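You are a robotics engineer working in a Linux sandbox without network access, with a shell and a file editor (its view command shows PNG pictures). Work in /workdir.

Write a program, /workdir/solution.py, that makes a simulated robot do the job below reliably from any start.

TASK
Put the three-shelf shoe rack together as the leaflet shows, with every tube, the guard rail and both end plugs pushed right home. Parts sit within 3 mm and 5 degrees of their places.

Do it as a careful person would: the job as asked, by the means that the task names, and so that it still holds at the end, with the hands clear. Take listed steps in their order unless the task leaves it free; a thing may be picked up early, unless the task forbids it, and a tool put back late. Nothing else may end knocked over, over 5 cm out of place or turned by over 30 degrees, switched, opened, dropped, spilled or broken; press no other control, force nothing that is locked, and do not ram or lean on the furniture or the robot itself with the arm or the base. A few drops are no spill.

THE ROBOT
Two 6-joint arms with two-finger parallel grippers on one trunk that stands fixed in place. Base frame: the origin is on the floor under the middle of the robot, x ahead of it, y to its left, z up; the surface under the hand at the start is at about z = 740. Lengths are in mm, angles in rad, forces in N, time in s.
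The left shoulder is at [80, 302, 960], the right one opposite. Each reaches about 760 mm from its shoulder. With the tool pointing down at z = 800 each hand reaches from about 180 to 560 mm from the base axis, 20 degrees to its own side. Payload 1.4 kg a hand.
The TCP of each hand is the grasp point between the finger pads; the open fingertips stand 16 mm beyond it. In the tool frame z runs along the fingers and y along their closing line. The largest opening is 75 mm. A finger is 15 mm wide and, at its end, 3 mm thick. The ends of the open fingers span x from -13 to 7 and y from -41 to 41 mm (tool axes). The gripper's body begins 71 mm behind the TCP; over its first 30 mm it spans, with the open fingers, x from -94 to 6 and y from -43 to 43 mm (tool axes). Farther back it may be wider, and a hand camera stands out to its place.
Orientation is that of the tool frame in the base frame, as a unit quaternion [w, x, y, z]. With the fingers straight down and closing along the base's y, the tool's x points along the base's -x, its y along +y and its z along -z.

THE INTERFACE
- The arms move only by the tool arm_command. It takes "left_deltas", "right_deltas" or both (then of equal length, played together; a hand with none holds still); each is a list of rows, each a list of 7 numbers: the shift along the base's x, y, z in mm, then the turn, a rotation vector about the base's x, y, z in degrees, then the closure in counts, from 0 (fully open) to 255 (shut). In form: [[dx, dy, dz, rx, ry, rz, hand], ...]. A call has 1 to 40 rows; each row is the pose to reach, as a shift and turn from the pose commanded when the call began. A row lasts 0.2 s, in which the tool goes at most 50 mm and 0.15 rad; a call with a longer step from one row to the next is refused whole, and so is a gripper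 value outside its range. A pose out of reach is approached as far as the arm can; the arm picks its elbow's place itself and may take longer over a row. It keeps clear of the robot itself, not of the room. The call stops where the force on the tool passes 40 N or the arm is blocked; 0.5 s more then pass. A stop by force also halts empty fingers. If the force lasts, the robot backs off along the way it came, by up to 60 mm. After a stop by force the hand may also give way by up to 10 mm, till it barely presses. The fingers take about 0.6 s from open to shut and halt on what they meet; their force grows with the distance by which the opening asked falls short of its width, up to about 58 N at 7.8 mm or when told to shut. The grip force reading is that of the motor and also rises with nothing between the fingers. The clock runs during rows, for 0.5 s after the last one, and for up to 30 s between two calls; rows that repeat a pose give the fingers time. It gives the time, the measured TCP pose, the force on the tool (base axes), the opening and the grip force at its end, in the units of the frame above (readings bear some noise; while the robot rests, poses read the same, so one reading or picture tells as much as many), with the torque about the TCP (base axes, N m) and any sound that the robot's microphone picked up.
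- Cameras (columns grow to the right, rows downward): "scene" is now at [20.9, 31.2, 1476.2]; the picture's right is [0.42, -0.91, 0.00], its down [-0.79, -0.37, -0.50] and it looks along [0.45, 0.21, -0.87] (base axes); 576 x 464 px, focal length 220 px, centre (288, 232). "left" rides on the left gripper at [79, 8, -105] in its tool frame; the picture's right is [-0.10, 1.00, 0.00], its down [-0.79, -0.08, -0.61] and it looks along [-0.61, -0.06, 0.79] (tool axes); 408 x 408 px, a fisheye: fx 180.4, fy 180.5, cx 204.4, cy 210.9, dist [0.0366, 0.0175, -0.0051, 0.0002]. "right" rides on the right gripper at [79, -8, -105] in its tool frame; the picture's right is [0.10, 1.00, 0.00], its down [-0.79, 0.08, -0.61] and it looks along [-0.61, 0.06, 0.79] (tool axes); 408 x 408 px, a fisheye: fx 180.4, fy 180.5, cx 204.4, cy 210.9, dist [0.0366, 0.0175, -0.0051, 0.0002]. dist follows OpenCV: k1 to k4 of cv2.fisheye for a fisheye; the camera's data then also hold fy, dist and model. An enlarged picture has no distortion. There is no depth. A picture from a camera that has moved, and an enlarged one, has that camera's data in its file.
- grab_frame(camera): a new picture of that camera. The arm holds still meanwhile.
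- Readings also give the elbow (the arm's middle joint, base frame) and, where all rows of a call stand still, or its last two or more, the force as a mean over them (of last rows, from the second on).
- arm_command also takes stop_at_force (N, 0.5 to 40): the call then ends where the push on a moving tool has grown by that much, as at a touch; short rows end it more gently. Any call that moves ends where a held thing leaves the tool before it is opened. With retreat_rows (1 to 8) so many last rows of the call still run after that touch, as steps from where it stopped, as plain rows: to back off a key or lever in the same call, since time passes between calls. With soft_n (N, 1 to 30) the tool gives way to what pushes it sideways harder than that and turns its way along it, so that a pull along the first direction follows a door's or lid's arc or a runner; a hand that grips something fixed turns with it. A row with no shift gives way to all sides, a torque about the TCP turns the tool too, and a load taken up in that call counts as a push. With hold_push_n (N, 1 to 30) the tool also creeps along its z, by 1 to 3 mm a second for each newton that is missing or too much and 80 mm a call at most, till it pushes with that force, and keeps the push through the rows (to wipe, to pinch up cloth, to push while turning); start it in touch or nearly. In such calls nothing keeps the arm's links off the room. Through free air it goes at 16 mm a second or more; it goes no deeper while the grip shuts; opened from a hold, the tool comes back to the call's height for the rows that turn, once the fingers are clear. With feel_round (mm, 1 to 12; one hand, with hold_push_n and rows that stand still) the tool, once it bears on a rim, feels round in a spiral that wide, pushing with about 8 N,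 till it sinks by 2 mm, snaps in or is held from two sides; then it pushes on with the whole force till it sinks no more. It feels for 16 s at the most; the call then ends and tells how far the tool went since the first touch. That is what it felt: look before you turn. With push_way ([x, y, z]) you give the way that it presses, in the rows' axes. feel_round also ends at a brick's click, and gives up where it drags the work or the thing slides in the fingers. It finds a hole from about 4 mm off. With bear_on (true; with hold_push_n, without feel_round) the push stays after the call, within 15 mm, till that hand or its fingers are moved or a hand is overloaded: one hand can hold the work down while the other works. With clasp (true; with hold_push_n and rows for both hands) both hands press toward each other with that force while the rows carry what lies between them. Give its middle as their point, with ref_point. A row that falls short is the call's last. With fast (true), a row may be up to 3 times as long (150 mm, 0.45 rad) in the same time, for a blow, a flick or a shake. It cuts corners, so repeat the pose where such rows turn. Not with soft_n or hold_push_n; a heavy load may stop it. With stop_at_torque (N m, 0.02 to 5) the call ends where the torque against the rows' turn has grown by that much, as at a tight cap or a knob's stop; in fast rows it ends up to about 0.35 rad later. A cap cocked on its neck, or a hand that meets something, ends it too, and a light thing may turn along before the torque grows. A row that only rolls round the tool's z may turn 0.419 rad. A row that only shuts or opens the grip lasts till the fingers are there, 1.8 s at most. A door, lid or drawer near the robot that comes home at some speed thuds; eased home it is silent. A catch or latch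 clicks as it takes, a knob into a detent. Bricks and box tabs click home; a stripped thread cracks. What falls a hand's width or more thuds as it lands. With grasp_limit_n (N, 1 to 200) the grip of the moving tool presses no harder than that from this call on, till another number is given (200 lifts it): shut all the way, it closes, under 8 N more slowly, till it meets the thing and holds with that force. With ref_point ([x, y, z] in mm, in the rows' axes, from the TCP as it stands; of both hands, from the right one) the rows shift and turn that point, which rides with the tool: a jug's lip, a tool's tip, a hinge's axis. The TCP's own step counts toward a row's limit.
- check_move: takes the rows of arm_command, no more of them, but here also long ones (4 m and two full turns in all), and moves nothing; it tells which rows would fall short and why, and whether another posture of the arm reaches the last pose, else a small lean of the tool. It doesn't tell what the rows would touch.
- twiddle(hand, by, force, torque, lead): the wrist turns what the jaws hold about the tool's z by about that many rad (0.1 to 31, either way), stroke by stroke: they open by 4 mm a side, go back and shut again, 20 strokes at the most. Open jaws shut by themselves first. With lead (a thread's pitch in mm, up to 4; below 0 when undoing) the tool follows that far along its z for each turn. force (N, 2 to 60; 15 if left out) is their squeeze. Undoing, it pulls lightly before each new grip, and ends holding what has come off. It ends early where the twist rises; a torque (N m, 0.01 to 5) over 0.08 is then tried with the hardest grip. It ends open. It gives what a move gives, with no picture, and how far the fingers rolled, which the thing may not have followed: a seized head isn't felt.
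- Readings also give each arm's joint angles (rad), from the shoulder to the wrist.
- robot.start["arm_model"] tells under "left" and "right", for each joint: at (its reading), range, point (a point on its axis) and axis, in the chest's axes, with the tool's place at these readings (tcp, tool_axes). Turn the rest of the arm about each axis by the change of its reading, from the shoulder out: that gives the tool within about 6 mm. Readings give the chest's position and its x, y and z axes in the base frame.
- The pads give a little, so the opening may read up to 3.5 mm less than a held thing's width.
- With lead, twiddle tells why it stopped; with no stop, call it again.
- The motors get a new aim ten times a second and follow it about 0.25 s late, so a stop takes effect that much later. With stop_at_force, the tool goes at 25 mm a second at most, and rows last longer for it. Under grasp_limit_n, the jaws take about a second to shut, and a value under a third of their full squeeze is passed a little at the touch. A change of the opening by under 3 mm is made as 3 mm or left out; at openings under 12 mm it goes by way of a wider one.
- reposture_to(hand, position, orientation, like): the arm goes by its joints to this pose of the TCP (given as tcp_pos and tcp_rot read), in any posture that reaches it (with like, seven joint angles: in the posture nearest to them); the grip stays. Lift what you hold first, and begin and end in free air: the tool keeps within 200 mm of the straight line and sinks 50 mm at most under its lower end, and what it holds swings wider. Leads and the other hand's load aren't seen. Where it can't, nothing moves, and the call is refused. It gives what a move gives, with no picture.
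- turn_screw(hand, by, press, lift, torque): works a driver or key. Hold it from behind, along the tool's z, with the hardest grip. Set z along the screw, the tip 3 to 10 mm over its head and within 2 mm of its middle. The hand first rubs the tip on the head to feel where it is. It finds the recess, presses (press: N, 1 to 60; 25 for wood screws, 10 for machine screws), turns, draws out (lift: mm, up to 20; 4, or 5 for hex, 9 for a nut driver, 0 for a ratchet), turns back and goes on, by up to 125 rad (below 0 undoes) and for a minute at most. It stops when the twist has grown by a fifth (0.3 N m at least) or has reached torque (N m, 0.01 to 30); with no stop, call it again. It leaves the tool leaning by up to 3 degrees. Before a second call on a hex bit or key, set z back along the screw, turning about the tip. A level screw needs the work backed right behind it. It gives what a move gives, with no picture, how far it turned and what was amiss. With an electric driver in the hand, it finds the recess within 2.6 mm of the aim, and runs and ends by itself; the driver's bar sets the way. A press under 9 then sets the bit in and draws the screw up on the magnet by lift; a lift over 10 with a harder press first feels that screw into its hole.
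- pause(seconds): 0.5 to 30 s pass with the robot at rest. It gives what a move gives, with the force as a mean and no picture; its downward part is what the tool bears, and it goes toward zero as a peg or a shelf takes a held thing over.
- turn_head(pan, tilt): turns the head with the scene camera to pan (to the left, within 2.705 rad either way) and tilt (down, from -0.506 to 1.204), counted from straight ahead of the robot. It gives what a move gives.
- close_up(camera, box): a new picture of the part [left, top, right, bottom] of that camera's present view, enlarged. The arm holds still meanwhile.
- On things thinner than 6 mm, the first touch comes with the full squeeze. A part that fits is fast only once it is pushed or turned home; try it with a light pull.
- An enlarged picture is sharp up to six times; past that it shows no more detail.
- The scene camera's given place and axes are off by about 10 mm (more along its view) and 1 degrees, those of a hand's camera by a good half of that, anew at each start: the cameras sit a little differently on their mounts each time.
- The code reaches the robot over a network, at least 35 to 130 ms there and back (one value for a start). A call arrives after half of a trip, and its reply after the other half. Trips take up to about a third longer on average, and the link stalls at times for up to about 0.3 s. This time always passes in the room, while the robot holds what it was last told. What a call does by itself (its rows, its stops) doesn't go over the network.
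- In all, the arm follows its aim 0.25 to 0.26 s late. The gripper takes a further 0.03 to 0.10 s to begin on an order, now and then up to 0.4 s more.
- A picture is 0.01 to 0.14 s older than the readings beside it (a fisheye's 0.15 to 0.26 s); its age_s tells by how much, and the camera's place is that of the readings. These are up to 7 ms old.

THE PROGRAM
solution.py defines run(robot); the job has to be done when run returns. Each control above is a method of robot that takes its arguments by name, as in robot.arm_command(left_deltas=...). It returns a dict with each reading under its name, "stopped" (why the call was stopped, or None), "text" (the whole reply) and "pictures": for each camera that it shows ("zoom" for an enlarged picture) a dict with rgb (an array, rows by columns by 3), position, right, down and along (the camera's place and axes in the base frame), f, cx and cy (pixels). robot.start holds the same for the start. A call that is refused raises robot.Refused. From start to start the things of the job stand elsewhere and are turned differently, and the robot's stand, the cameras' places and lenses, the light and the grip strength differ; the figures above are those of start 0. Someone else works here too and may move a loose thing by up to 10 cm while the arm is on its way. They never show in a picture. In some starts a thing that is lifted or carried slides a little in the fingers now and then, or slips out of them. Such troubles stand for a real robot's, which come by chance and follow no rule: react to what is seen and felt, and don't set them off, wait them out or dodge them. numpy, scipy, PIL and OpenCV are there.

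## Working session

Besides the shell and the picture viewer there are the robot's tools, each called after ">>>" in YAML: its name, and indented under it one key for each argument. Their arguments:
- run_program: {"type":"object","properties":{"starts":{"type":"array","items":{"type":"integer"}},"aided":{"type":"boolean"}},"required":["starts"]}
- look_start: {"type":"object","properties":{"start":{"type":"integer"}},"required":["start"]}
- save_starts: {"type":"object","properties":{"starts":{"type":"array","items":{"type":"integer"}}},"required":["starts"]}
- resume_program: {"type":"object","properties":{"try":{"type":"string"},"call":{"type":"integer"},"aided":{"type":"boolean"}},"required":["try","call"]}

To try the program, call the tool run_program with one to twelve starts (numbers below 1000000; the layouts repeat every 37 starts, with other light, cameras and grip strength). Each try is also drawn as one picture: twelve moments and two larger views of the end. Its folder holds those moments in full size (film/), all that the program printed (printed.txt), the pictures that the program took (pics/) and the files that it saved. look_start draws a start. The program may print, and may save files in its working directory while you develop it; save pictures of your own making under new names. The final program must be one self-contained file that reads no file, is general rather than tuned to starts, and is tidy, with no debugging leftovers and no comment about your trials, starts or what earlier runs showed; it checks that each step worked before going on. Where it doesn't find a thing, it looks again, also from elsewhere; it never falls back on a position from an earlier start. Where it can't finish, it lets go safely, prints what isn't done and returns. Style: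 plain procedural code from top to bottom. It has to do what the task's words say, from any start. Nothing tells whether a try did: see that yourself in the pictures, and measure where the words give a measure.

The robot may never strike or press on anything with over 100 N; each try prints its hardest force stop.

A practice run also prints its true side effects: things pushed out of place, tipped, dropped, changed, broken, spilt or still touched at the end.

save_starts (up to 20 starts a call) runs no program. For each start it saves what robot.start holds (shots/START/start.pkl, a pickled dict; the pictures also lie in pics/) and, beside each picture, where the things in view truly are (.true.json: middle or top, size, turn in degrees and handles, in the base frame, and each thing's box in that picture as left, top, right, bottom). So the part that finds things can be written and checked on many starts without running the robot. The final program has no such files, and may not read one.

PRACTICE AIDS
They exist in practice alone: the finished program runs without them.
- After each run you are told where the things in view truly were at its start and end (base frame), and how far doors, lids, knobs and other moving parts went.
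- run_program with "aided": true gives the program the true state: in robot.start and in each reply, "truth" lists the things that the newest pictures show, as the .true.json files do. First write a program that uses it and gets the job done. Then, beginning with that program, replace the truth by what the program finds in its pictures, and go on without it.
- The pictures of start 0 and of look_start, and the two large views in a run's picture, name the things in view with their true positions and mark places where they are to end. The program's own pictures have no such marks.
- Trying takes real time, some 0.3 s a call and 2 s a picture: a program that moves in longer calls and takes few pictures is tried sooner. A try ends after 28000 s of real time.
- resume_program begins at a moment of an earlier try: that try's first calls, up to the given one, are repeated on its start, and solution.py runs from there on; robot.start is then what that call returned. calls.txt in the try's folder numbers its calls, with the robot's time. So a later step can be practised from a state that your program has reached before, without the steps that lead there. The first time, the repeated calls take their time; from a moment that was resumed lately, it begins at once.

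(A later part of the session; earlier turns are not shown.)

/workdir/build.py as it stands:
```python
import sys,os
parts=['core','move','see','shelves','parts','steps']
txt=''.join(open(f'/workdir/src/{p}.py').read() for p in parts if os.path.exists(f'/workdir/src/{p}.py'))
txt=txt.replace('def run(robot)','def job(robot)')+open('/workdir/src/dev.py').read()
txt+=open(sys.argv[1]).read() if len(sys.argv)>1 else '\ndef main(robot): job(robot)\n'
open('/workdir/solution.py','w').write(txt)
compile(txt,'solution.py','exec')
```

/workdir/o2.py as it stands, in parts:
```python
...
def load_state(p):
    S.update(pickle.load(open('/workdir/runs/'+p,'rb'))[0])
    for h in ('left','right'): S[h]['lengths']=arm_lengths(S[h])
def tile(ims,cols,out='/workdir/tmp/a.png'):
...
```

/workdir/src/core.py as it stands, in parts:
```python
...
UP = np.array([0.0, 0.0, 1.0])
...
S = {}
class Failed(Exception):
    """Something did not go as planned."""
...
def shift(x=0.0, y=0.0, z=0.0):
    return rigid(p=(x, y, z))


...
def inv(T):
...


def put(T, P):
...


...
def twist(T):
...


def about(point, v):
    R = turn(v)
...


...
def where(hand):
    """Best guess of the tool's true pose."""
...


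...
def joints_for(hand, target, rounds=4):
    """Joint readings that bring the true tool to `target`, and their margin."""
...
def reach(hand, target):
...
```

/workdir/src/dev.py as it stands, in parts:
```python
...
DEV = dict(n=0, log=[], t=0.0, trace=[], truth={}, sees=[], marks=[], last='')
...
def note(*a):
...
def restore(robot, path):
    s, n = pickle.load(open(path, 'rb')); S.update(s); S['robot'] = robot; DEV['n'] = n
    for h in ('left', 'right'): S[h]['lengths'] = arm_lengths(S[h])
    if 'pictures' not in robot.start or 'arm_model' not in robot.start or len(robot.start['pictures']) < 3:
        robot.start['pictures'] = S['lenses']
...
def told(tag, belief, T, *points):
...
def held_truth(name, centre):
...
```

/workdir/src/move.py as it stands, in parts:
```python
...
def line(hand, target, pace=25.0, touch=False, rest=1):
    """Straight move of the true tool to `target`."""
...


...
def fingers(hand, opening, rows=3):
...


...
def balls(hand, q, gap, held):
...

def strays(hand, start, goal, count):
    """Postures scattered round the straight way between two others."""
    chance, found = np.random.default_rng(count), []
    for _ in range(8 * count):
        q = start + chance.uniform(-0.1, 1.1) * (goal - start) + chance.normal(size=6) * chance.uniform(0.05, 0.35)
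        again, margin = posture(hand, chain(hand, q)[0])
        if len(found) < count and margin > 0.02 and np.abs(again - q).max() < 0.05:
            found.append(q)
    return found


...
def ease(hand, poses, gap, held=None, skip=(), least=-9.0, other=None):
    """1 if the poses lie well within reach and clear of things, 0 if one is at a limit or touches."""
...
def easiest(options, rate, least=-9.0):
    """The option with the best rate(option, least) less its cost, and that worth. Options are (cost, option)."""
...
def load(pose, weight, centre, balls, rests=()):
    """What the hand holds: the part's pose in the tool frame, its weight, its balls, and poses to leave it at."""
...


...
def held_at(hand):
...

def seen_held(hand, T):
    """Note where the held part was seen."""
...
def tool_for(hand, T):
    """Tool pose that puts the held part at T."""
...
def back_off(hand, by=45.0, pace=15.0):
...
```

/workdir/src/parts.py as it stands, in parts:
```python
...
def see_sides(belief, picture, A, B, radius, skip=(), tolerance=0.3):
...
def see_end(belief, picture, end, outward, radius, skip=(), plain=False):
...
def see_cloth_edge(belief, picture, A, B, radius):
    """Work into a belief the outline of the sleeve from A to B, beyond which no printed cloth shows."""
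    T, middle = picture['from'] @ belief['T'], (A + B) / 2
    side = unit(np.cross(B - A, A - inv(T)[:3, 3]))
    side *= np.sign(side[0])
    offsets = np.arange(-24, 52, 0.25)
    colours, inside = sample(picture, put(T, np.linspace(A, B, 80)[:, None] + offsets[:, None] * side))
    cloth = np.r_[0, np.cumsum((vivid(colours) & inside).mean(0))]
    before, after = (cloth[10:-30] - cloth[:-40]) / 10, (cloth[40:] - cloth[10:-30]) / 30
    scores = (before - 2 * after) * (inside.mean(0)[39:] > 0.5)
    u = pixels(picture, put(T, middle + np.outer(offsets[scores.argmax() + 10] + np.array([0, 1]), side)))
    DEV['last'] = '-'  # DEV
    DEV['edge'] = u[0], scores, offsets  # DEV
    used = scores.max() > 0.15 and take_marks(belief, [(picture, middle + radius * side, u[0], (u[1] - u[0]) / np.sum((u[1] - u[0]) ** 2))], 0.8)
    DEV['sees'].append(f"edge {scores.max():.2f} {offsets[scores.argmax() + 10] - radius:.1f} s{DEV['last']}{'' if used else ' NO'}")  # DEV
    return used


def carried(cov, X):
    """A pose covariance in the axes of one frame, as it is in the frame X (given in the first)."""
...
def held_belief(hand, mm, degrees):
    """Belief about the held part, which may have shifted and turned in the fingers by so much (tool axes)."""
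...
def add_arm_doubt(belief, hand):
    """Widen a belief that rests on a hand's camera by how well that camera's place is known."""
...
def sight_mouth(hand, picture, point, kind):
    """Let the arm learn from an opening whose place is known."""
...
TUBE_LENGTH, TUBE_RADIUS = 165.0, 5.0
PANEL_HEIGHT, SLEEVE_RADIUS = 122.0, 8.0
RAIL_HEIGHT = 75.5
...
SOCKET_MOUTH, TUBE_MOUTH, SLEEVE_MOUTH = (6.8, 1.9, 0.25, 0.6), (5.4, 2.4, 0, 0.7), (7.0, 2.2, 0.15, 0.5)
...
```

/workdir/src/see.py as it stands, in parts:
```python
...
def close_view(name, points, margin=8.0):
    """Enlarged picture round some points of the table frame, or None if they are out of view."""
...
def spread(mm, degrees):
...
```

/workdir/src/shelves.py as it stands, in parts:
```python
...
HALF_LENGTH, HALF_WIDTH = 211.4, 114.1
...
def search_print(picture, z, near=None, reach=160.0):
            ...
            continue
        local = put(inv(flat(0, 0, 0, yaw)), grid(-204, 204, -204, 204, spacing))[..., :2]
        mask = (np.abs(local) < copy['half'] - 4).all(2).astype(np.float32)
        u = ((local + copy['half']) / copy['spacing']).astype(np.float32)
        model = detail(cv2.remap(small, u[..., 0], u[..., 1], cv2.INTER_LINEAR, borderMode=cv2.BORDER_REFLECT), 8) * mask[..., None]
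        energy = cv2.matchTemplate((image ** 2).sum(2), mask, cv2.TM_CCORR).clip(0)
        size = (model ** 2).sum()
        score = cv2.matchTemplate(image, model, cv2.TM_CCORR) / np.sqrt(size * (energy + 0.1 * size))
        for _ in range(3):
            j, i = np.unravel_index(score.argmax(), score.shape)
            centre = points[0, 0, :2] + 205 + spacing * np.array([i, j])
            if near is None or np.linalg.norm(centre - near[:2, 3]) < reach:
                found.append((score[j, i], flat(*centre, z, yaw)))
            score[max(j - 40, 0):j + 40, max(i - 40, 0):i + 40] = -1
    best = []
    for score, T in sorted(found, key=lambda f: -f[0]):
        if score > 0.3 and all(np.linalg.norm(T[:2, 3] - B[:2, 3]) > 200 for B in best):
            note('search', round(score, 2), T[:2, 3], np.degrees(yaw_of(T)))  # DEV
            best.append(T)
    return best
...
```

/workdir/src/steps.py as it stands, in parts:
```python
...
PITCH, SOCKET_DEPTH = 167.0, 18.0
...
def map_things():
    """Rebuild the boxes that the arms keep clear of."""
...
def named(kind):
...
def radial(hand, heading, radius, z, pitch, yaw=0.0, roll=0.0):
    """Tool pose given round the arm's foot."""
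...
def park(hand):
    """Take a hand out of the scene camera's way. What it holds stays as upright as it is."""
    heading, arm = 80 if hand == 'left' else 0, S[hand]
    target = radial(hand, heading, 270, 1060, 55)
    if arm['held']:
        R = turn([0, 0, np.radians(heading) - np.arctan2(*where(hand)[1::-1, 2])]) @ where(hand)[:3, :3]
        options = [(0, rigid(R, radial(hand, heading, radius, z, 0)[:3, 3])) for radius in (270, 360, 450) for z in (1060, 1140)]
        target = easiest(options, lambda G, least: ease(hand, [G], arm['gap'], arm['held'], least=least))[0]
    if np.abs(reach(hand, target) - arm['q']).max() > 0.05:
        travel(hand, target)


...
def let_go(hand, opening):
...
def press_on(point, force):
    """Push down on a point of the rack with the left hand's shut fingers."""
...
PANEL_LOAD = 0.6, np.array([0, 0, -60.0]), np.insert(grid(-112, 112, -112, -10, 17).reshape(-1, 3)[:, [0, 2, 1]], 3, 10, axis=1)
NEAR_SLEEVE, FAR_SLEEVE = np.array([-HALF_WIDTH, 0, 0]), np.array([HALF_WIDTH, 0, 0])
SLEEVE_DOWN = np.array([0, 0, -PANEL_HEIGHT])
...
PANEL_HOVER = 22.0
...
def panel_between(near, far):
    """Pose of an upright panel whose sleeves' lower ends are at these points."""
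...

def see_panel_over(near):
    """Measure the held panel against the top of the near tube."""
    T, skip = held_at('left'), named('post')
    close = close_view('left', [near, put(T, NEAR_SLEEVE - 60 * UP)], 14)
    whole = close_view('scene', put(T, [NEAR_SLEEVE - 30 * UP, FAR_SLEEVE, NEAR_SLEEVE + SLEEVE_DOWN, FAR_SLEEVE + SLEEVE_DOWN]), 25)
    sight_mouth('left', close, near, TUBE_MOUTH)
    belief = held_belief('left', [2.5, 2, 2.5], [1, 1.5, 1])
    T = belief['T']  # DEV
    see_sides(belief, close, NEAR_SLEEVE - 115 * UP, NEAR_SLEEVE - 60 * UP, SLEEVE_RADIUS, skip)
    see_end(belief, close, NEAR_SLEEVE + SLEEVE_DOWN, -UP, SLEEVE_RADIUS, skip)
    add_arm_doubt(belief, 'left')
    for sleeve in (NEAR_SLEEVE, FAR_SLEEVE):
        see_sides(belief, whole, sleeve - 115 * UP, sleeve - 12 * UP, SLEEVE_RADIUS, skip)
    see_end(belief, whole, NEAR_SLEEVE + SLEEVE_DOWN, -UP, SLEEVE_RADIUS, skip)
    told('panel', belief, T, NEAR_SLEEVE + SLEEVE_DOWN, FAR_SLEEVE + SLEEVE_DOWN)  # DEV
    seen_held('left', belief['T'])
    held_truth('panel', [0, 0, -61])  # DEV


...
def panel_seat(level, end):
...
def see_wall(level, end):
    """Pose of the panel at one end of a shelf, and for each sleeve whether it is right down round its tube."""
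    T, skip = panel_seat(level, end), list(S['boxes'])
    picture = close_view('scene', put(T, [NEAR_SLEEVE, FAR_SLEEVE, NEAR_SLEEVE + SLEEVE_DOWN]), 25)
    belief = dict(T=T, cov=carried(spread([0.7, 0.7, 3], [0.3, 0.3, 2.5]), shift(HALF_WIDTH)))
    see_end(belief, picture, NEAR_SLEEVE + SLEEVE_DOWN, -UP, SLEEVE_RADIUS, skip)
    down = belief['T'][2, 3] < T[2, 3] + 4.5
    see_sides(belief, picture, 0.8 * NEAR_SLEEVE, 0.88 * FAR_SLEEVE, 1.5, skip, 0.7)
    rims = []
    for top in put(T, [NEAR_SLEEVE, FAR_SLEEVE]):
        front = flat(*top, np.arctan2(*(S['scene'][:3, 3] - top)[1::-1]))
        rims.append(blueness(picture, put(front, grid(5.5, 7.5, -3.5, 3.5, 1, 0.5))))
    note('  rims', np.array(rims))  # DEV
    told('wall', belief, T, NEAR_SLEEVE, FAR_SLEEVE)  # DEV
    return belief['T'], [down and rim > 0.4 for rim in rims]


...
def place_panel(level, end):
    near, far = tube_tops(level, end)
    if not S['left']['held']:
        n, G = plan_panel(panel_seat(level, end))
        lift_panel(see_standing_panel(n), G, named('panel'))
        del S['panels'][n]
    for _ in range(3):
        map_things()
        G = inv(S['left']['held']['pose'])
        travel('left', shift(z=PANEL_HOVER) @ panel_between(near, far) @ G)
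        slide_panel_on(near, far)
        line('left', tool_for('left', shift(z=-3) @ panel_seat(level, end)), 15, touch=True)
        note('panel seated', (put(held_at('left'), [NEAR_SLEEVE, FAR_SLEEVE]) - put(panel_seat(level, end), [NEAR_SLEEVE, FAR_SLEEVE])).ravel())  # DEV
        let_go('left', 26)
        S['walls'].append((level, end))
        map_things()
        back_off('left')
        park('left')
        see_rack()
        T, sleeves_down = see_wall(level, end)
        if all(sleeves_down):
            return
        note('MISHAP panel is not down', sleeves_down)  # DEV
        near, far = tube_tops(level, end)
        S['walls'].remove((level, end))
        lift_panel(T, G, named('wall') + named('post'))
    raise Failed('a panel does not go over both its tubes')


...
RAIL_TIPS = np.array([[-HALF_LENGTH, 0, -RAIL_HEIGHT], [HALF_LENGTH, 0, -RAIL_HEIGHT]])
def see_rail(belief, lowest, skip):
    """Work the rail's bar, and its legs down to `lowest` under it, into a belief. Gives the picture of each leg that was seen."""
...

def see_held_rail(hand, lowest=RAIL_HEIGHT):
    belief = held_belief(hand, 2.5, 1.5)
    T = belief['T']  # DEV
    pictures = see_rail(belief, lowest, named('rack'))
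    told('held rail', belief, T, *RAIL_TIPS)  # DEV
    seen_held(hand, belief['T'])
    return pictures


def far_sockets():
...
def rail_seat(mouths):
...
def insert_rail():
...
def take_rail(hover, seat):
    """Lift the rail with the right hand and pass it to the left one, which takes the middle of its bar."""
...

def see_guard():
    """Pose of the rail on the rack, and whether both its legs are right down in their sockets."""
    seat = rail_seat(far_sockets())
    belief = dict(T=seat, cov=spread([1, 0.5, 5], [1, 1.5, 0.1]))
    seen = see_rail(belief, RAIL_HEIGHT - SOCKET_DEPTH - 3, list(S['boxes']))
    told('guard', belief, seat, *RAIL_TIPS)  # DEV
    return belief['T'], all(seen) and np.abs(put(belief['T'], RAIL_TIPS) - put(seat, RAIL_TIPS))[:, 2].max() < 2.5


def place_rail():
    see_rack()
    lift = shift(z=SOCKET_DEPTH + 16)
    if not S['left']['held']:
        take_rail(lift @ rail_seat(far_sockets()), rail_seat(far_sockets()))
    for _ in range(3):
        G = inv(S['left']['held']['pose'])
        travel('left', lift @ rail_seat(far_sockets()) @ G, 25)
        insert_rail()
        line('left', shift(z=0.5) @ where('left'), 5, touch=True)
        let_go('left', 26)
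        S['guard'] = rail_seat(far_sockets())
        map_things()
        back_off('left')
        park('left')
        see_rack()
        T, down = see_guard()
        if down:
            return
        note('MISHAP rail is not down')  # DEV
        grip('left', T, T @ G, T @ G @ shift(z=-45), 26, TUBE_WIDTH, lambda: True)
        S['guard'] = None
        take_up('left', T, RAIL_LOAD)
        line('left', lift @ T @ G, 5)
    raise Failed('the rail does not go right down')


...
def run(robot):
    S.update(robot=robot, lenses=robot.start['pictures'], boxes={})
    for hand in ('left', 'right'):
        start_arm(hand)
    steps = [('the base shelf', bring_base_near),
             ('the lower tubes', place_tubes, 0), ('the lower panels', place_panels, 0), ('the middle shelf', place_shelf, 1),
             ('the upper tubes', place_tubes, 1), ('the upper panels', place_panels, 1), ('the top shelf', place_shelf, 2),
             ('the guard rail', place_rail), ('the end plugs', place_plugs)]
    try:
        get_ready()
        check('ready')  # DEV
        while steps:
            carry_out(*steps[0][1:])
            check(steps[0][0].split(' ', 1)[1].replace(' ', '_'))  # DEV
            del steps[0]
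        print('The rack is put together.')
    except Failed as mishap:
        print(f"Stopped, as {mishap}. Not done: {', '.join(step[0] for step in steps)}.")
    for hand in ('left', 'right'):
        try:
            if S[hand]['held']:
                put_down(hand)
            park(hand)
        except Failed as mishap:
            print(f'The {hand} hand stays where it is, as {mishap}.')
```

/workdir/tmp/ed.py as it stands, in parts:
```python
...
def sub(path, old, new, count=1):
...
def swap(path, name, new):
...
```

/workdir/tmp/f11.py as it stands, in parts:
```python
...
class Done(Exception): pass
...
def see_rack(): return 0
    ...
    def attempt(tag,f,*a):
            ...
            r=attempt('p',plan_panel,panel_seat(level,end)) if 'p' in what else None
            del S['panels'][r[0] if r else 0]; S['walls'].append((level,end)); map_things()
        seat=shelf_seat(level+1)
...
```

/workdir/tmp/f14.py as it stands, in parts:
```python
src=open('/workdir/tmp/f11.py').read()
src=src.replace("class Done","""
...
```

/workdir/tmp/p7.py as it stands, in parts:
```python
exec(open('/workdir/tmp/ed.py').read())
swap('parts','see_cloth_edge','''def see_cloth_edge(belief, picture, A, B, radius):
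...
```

View /workdir/tmp/a.png

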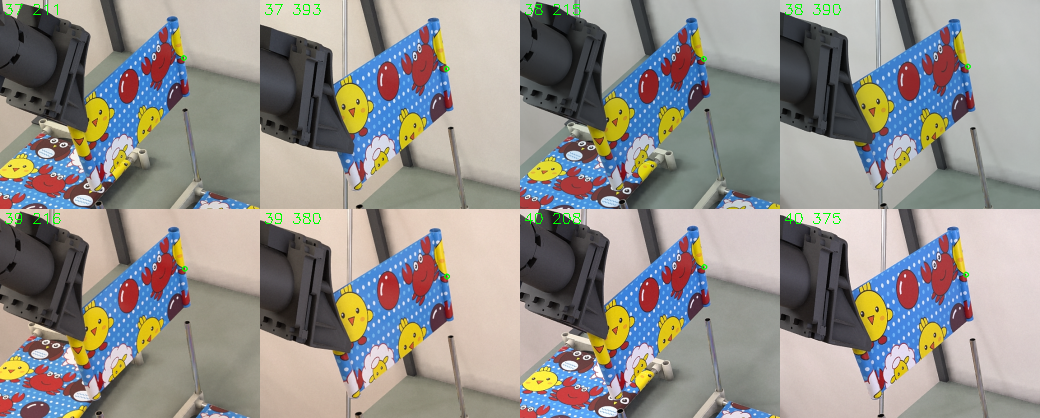

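```bash
cd /workdir; grep -h "rims" runs/043_*/trace.txt | sed 's/.*rims \[//; s/\]//' | awk '{m=$1<$2?$1:$2; printf "%.2f\n", m}' | sort -n | tr '\n' ' '; cat > tmp/p8.py <<'EOF'
exec(open('/workdir/tmp/ed.py').read())
sub('parts',"scores.max() > 0.15","scores.max() > 0.4")
sub('parts',"    DEV['edge'] = u[0], scores, offsets  # DEV\n","")
swap('steps','see_panel_over','''def far_sleeve_shows(T, q):
    """1 if, with the panel at T and the left arm in this posture, the arm hides nothing round the far sleeve from the scene camera."""
    centres, radii = balls('left', q, S['left']['gap'], None)
    sight = np.linspace(S['scene'][:3, 3], put(T, [FAR_SLEEVE - 8 * UP, FAR_SLEEVE + SLEEVE_DOWN]), 60).reshape(-1, 3)
    return min(1, (cdist(sight, centres) - radii).min() / 22)


def see_held_panel(mouth=None):
    """Measure how the panel lies in the fingers. With `mouth`, measure it against that top of a tube."""
    T, skip = held_at('left'), named('post')
    near_end = put(T, NEAR_SLEEVE + SLEEVE_DOWN)
    close = close_view('left', [near_end if mouth is None else mouth, near_end + 62 * UP], 14)
    whole = close_view('scene', put(T, [NEAR_SLEEVE - 30 * UP, FAR_SLEEVE, NEAR_SLEEVE + SLEEVE_DOWN, FAR_SLEEVE + SLEEVE_DOWN]), 36)
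    if mouth is not None:
        sight_mouth('left', close, mouth, TUBE_MOUTH)
    belief = held_belief('left', [2.5, 2, 2.5], [1, 1.5, 1])
    belief['cov'] += carried(spread(0, [0, 0, 3]), shift(HALF_WIDTH))
    T = belief['T']  # DEV
    see_sides(belief, close, NEAR_SLEEVE - 115 * UP, NEAR_SLEEVE - 60 * UP, SLEEVE_RADIUS, skip, 0.5)
    see_end(belief, close, NEAR_SLEEVE + SLEEVE_DOWN, -UP, SLEEVE_RADIUS, skip)
    add_arm_doubt(belief, 'left')
    see_sides(belief, whole, NEAR_SLEEVE - 115 * UP, NEAR_SLEEVE - 12 * UP, SLEEVE_RADIUS, skip, 0.5)
    see_end(belief, whole, NEAR_SLEEVE + SLEEVE_DOWN, -UP, SLEEVE_RADIUS, skip)
    if far_sleeve_shows(T, S['left']['q']) > 0.5:
        see_cloth_edge(belief, whole, FAR_SLEEVE - 115 * UP, FAR_SLEEVE - 8 * UP, SLEEVE_RADIUS)
    told('panel', belief, T, NEAR_SLEEVE + SLEEVE_DOWN, FAR_SLEEVE + SLEEVE_DOWN)  # DEV
    seen_held('left', belief['T'])
    held_truth('panel', [0, 0, -61])  # DEV


def bring_panel_to(hover):
    """Carry the held panel to `hover`. If the hand would hide its far sleeve there, it is shown to the scene camera on the way."""
    arm = S['left']

    def rate(T, least):
        G = tool_for('left', T)
        return min(ease('left', [G], arm['gap'], arm['held'], least=least), far_sleeve_shows(T, joints_for('left', G, 2)[0]))

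    shown, worth = easiest([(abs(angle) / 300 + abs(y) / 1000 + x / 1000, shift(-x, y) @ about(put(hover, NEAR_SLEEVE), np.radians(angle) * UP) @ hover)
                            for angle in range(-45, 16, 15) for x in (0, 40) for y in range(0, 321, 80)], rate)
    note('show panel', twist(inv(hover) @ shown), worth)  # DEV
    if far_sleeve_shows(hover, reach('left', tool_for('left', hover))) < 0.7 and worth > 0:
        travel('left', tool_for('left', shown))
        see_held_panel()
    travel('left', tool_for('left', hover))
''')
sub('steps','''    for _ in range(3):
        see_panel_over(near)
''','''    for _ in range(3):
        bring_panel_to(shift(z=PANEL_HOVER) @ level_pose)
        see_held_panel(near)
''')
sub('steps','''        travel('left', shift(z=PANEL_HOVER) @ panel_between(near, far) @ G)
''','')
sub('steps',"rim > 0.4 for rim","rim > 0.25 for rim")
# rail
swap('steps','see_guard','''def guard_heights():
    """How far the bar of the rail on the rack is above its seat, at either end."""
    seat, heights = rail_seat(far_sockets()), []
    for top in RAIL_TIPS * [1, 1, 0]:
        belief = dict(T=seat, cov=spread([0.1, 0.5, 6], [1, 1, 0.1]))
        if not see_sides(belief, close_view('scene', put(seat, [top, 0.45 * top]), 30), 0.45 * top, 0.85 * top, TUBE_RADIUS, list(S['boxes']), 0.5):
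            S['guard'] = None
            raise Failed('the rail does not stand on the rack')
        told('guard', belief, seat, 0.65 * top)  # DEV
        heights.append(put(belief['T'], 0.65 * top)[2] - seat[2, 3])
    return np.array(heights)
''')
swap('steps','place_rail','''def place_rail():
    see_rack()
    if S['guard'] is None:
        seat = rail_seat(far_sockets())
        hover = shift(z=SOCKET_DEPTH + 16) @ seat
        if not S['left']['held']:
            take_rail(hover, seat)
        travel('left', tool_for('left', hover), 25)
        insert_rail()
        line('left', shift(z=0.5) @ where('left'), 5, touch=True)
        let_go('left', 26)
        S['guard'] = seat
        map_things()
        back_off('left')
    for _ in range(4):
        park('left')
        see_rack()
        heights = guard_heights()
        if heights.max() < 2:
            return
        note('MISHAP rail is not down', heights)  # DEV
        press_on(put(S['guard'], [0.3 * RAIL_TIPS[heights.argmax(), 0], 0, heights.mean() + TUBE_RADIUS]), 8)
    raise Failed('the rail does not go right down')
''')
swap('steps','see_held_rail','''def see_held_rail(hand):
    belief = held_belief(hand, 2.5, 1.5)
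    T = belief['T']  # DEV
    pictures = see_rail(belief, RAIL_HEIGHT, named('rack'))
    told('held rail', belief, T, *RAIL_TIPS)  # DEV
    seen_held(hand, belief['T'])
    return pictures
''')
sub('steps','''    target = radial(hand, heading, 270, 1060, 55)
''','''    target = radial(hand, heading, 270, 1060, 55) if hand == 'left' else radial(hand, heading, 150, 1120, 35)
''')
sub('move','''def strays(hand, start, goal, count):
    """Postures scattered round the straight way between two others."""
    chance, found = np.random.default_rng(count), []
''','''def strays(hand, start, goal, count):
    """Postures scattered round the straight way between two others."""
    chance, found = S['chance'], []
''')
sub('steps',"S.update(robot=robot, lenses=robot.start['pictures'], boxes={})","S.update(robot=robot, lenses=robot.start['pictures'], boxes={}, chance=np.random.default_rng(0))")
sub('dev',"S['robot'] = robot; DEV['n'] = n","S['robot'] = robot; DEV['n'] = n; S.setdefault('chance', np.random.default_rng(0))")
EOF
python3 tmp/p8.py; sed -i "s/^    for h in ('left','right'): S\[h\]\['lengths'\]=arm_lengths(S\[h\])/&\n    S.setdefault('chance',np.random.default_rng(0))/" o2.py; python3 build.py; python3 tmp/lint.py | grep -v "unused local"
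cat > tmp/g6.py <<'EOF'
src=open('/workdir/tmp/f11.py').read()
src=src.replace("            del S['panels'][r[0]","""            if r:
                S['left']['held']=load(inv(r[1]),*PANEL_LOAD); S['left']['gap']=14.5
                hv=shift(z=TUBE_LENGTH - SOCKET_DEPTH + PANEL_HOVER) @ panel_seat(level,end); keep=S['panels'].pop(r[0]); map_things()
                travel=lambda *a: note('travel'); see_held_panel=lambda: None
                attempt('p',bring_panel_to,hv); S['panels'].insert(r[0],keep); S['left']['held']=None
            del S['panels'][r[0]""")
exec(src)
EOF
python3 tmp/g6.py p 50 0 -50
```

```text
0.00 0.00 0.00 0.00 0.00 0.00 0.00 0.00 0.00 0.08 0.12 0.12 0.12 0.38 0.58 0.62 0.62 0.67 0.67 0.71 0.75 0.75 0.79 0.83 0.83 0.83 0.83 0.83 0.83 0.83 0.88 0.88 0.88 0.88 0.92 0.92 0.92 0.92 0.92 0.92 0.92 0.92 0.92 0.96 0.96 0.96 0.96 1.00 1.00 1.00 1.00 1.00 1.00 1.00 1.00 1.00 1.00 1.00 1.00 1.00 1.00 1.00 unused globals ['_copy', 'go_on', 'knobs', 'run', 'state', 'tr', 'trt']
layout 50 [633.26 291.89]
   p 0.9 plan panel 3 55.00 -6.00 [-114.96    0.09  -11.77] 0.18
   p 0.0 show panel [-3.89 50.47  0.    0.    0.   -0.26] 0.87 travel travel
   p 0.0 plan panel 2 50.00 0.00 [-114.1    0.   -13. ] 0.95
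   p 0.0 show panel [0. 0. 0. 0. 0. 0.] 1.00 travel
   p 0.2 plan panel 1 20.00 -15.00 [-117.5     0.91  -11.72] 0.73
   p 0.0 show panel [ -3.89 -29.53   0.     0.     0.    -0.26] 0.95 travel travel
   p 0.3 plan panel 0 25.00 -6.00 [-115.45    0.14  -34.37] 0.22
   p 0.0 show panel [-40.   0.   0.   0.   0.   0.] 0.96 travel
layout 0 [583.26 291.89]
   p 0.4 plan panel 3 60.00 -6.00 [-114.85    0.08  -11.7 ] 0.70
   p 0.0 show panel [-15.29 -57.05   0.     0.     0.    -0.52] 0.90 travel travel
   p 0.0 plan panel 2 50.00 0.00 [-114.1    0.   -13. ] 0.95
   p 0.0 show panel [0. 0. 0. 0. 0. 0.] 1.00 travel
   p 0.2 plan panel 1 30.00 -15.00 [-117.24    0.84  -11.12] 0.77
   p 0.0 show panel [ -3.89 -29.53   0.     0.     0.    -0.26] 0.95 travel travel
   p 0.4 plan panel 0 30.00 -6.00 [-115.39    0.14  -34.25] 0.49
   p 0.0 show panel [-40.   0.   0.   0.   0.   0.] 0.96 travel
layout -50 [552.06 291.89]
   p 0.1 plan panel 3 65.00 0.00 [-114.1    0.   -13. ] 0.86
   p 0.0 show panel [-15.29 -57.05   0.     0.     0.    -0.52] 0.90 travel travel
   p 0.0 plan panel 2 50.00 0.00 [-114.1    0.   -13. ] 0.95
   p 0.0 show panel [0. 0. 0. 0. 0. 0.] 1.00 travel
   p 0.1 plan panel 1 30.00 -11.00 [-116.44    0.45  -11.62] 0.81
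   p 0.0 show panel [ -3.89 -29.53   0.     0.     0.    -0.26] 0.95 travel travel
   p 0.4 plan panel 0 35.00 -6.00 [-115.32    0.13  -49.14] 0.58
   p 0.0 show panel [0. 0. 0. 0. 0. 0.] 1.00 travel
```

```bash
cd /workdir && python3 build.py && wc -l solution.py src/*.py && ls runs | tail -5 && python3 tmp/lint.py | grep -v "unused local"
```

```text
  2586 solution.py
   245 src/core.py
    85 src/dev.py
   334 src/move.py
   323 src/parts.py
   280 src/see.py
   124 src/shelves.py
  1193 src/steps.py
  5170 total
043_start46
043_start47
043_start48
043_start49
043_start53
unused globals ['_copy', 'go_on', 'knobs', 'run', 'state', 'tr', 'trt']
```

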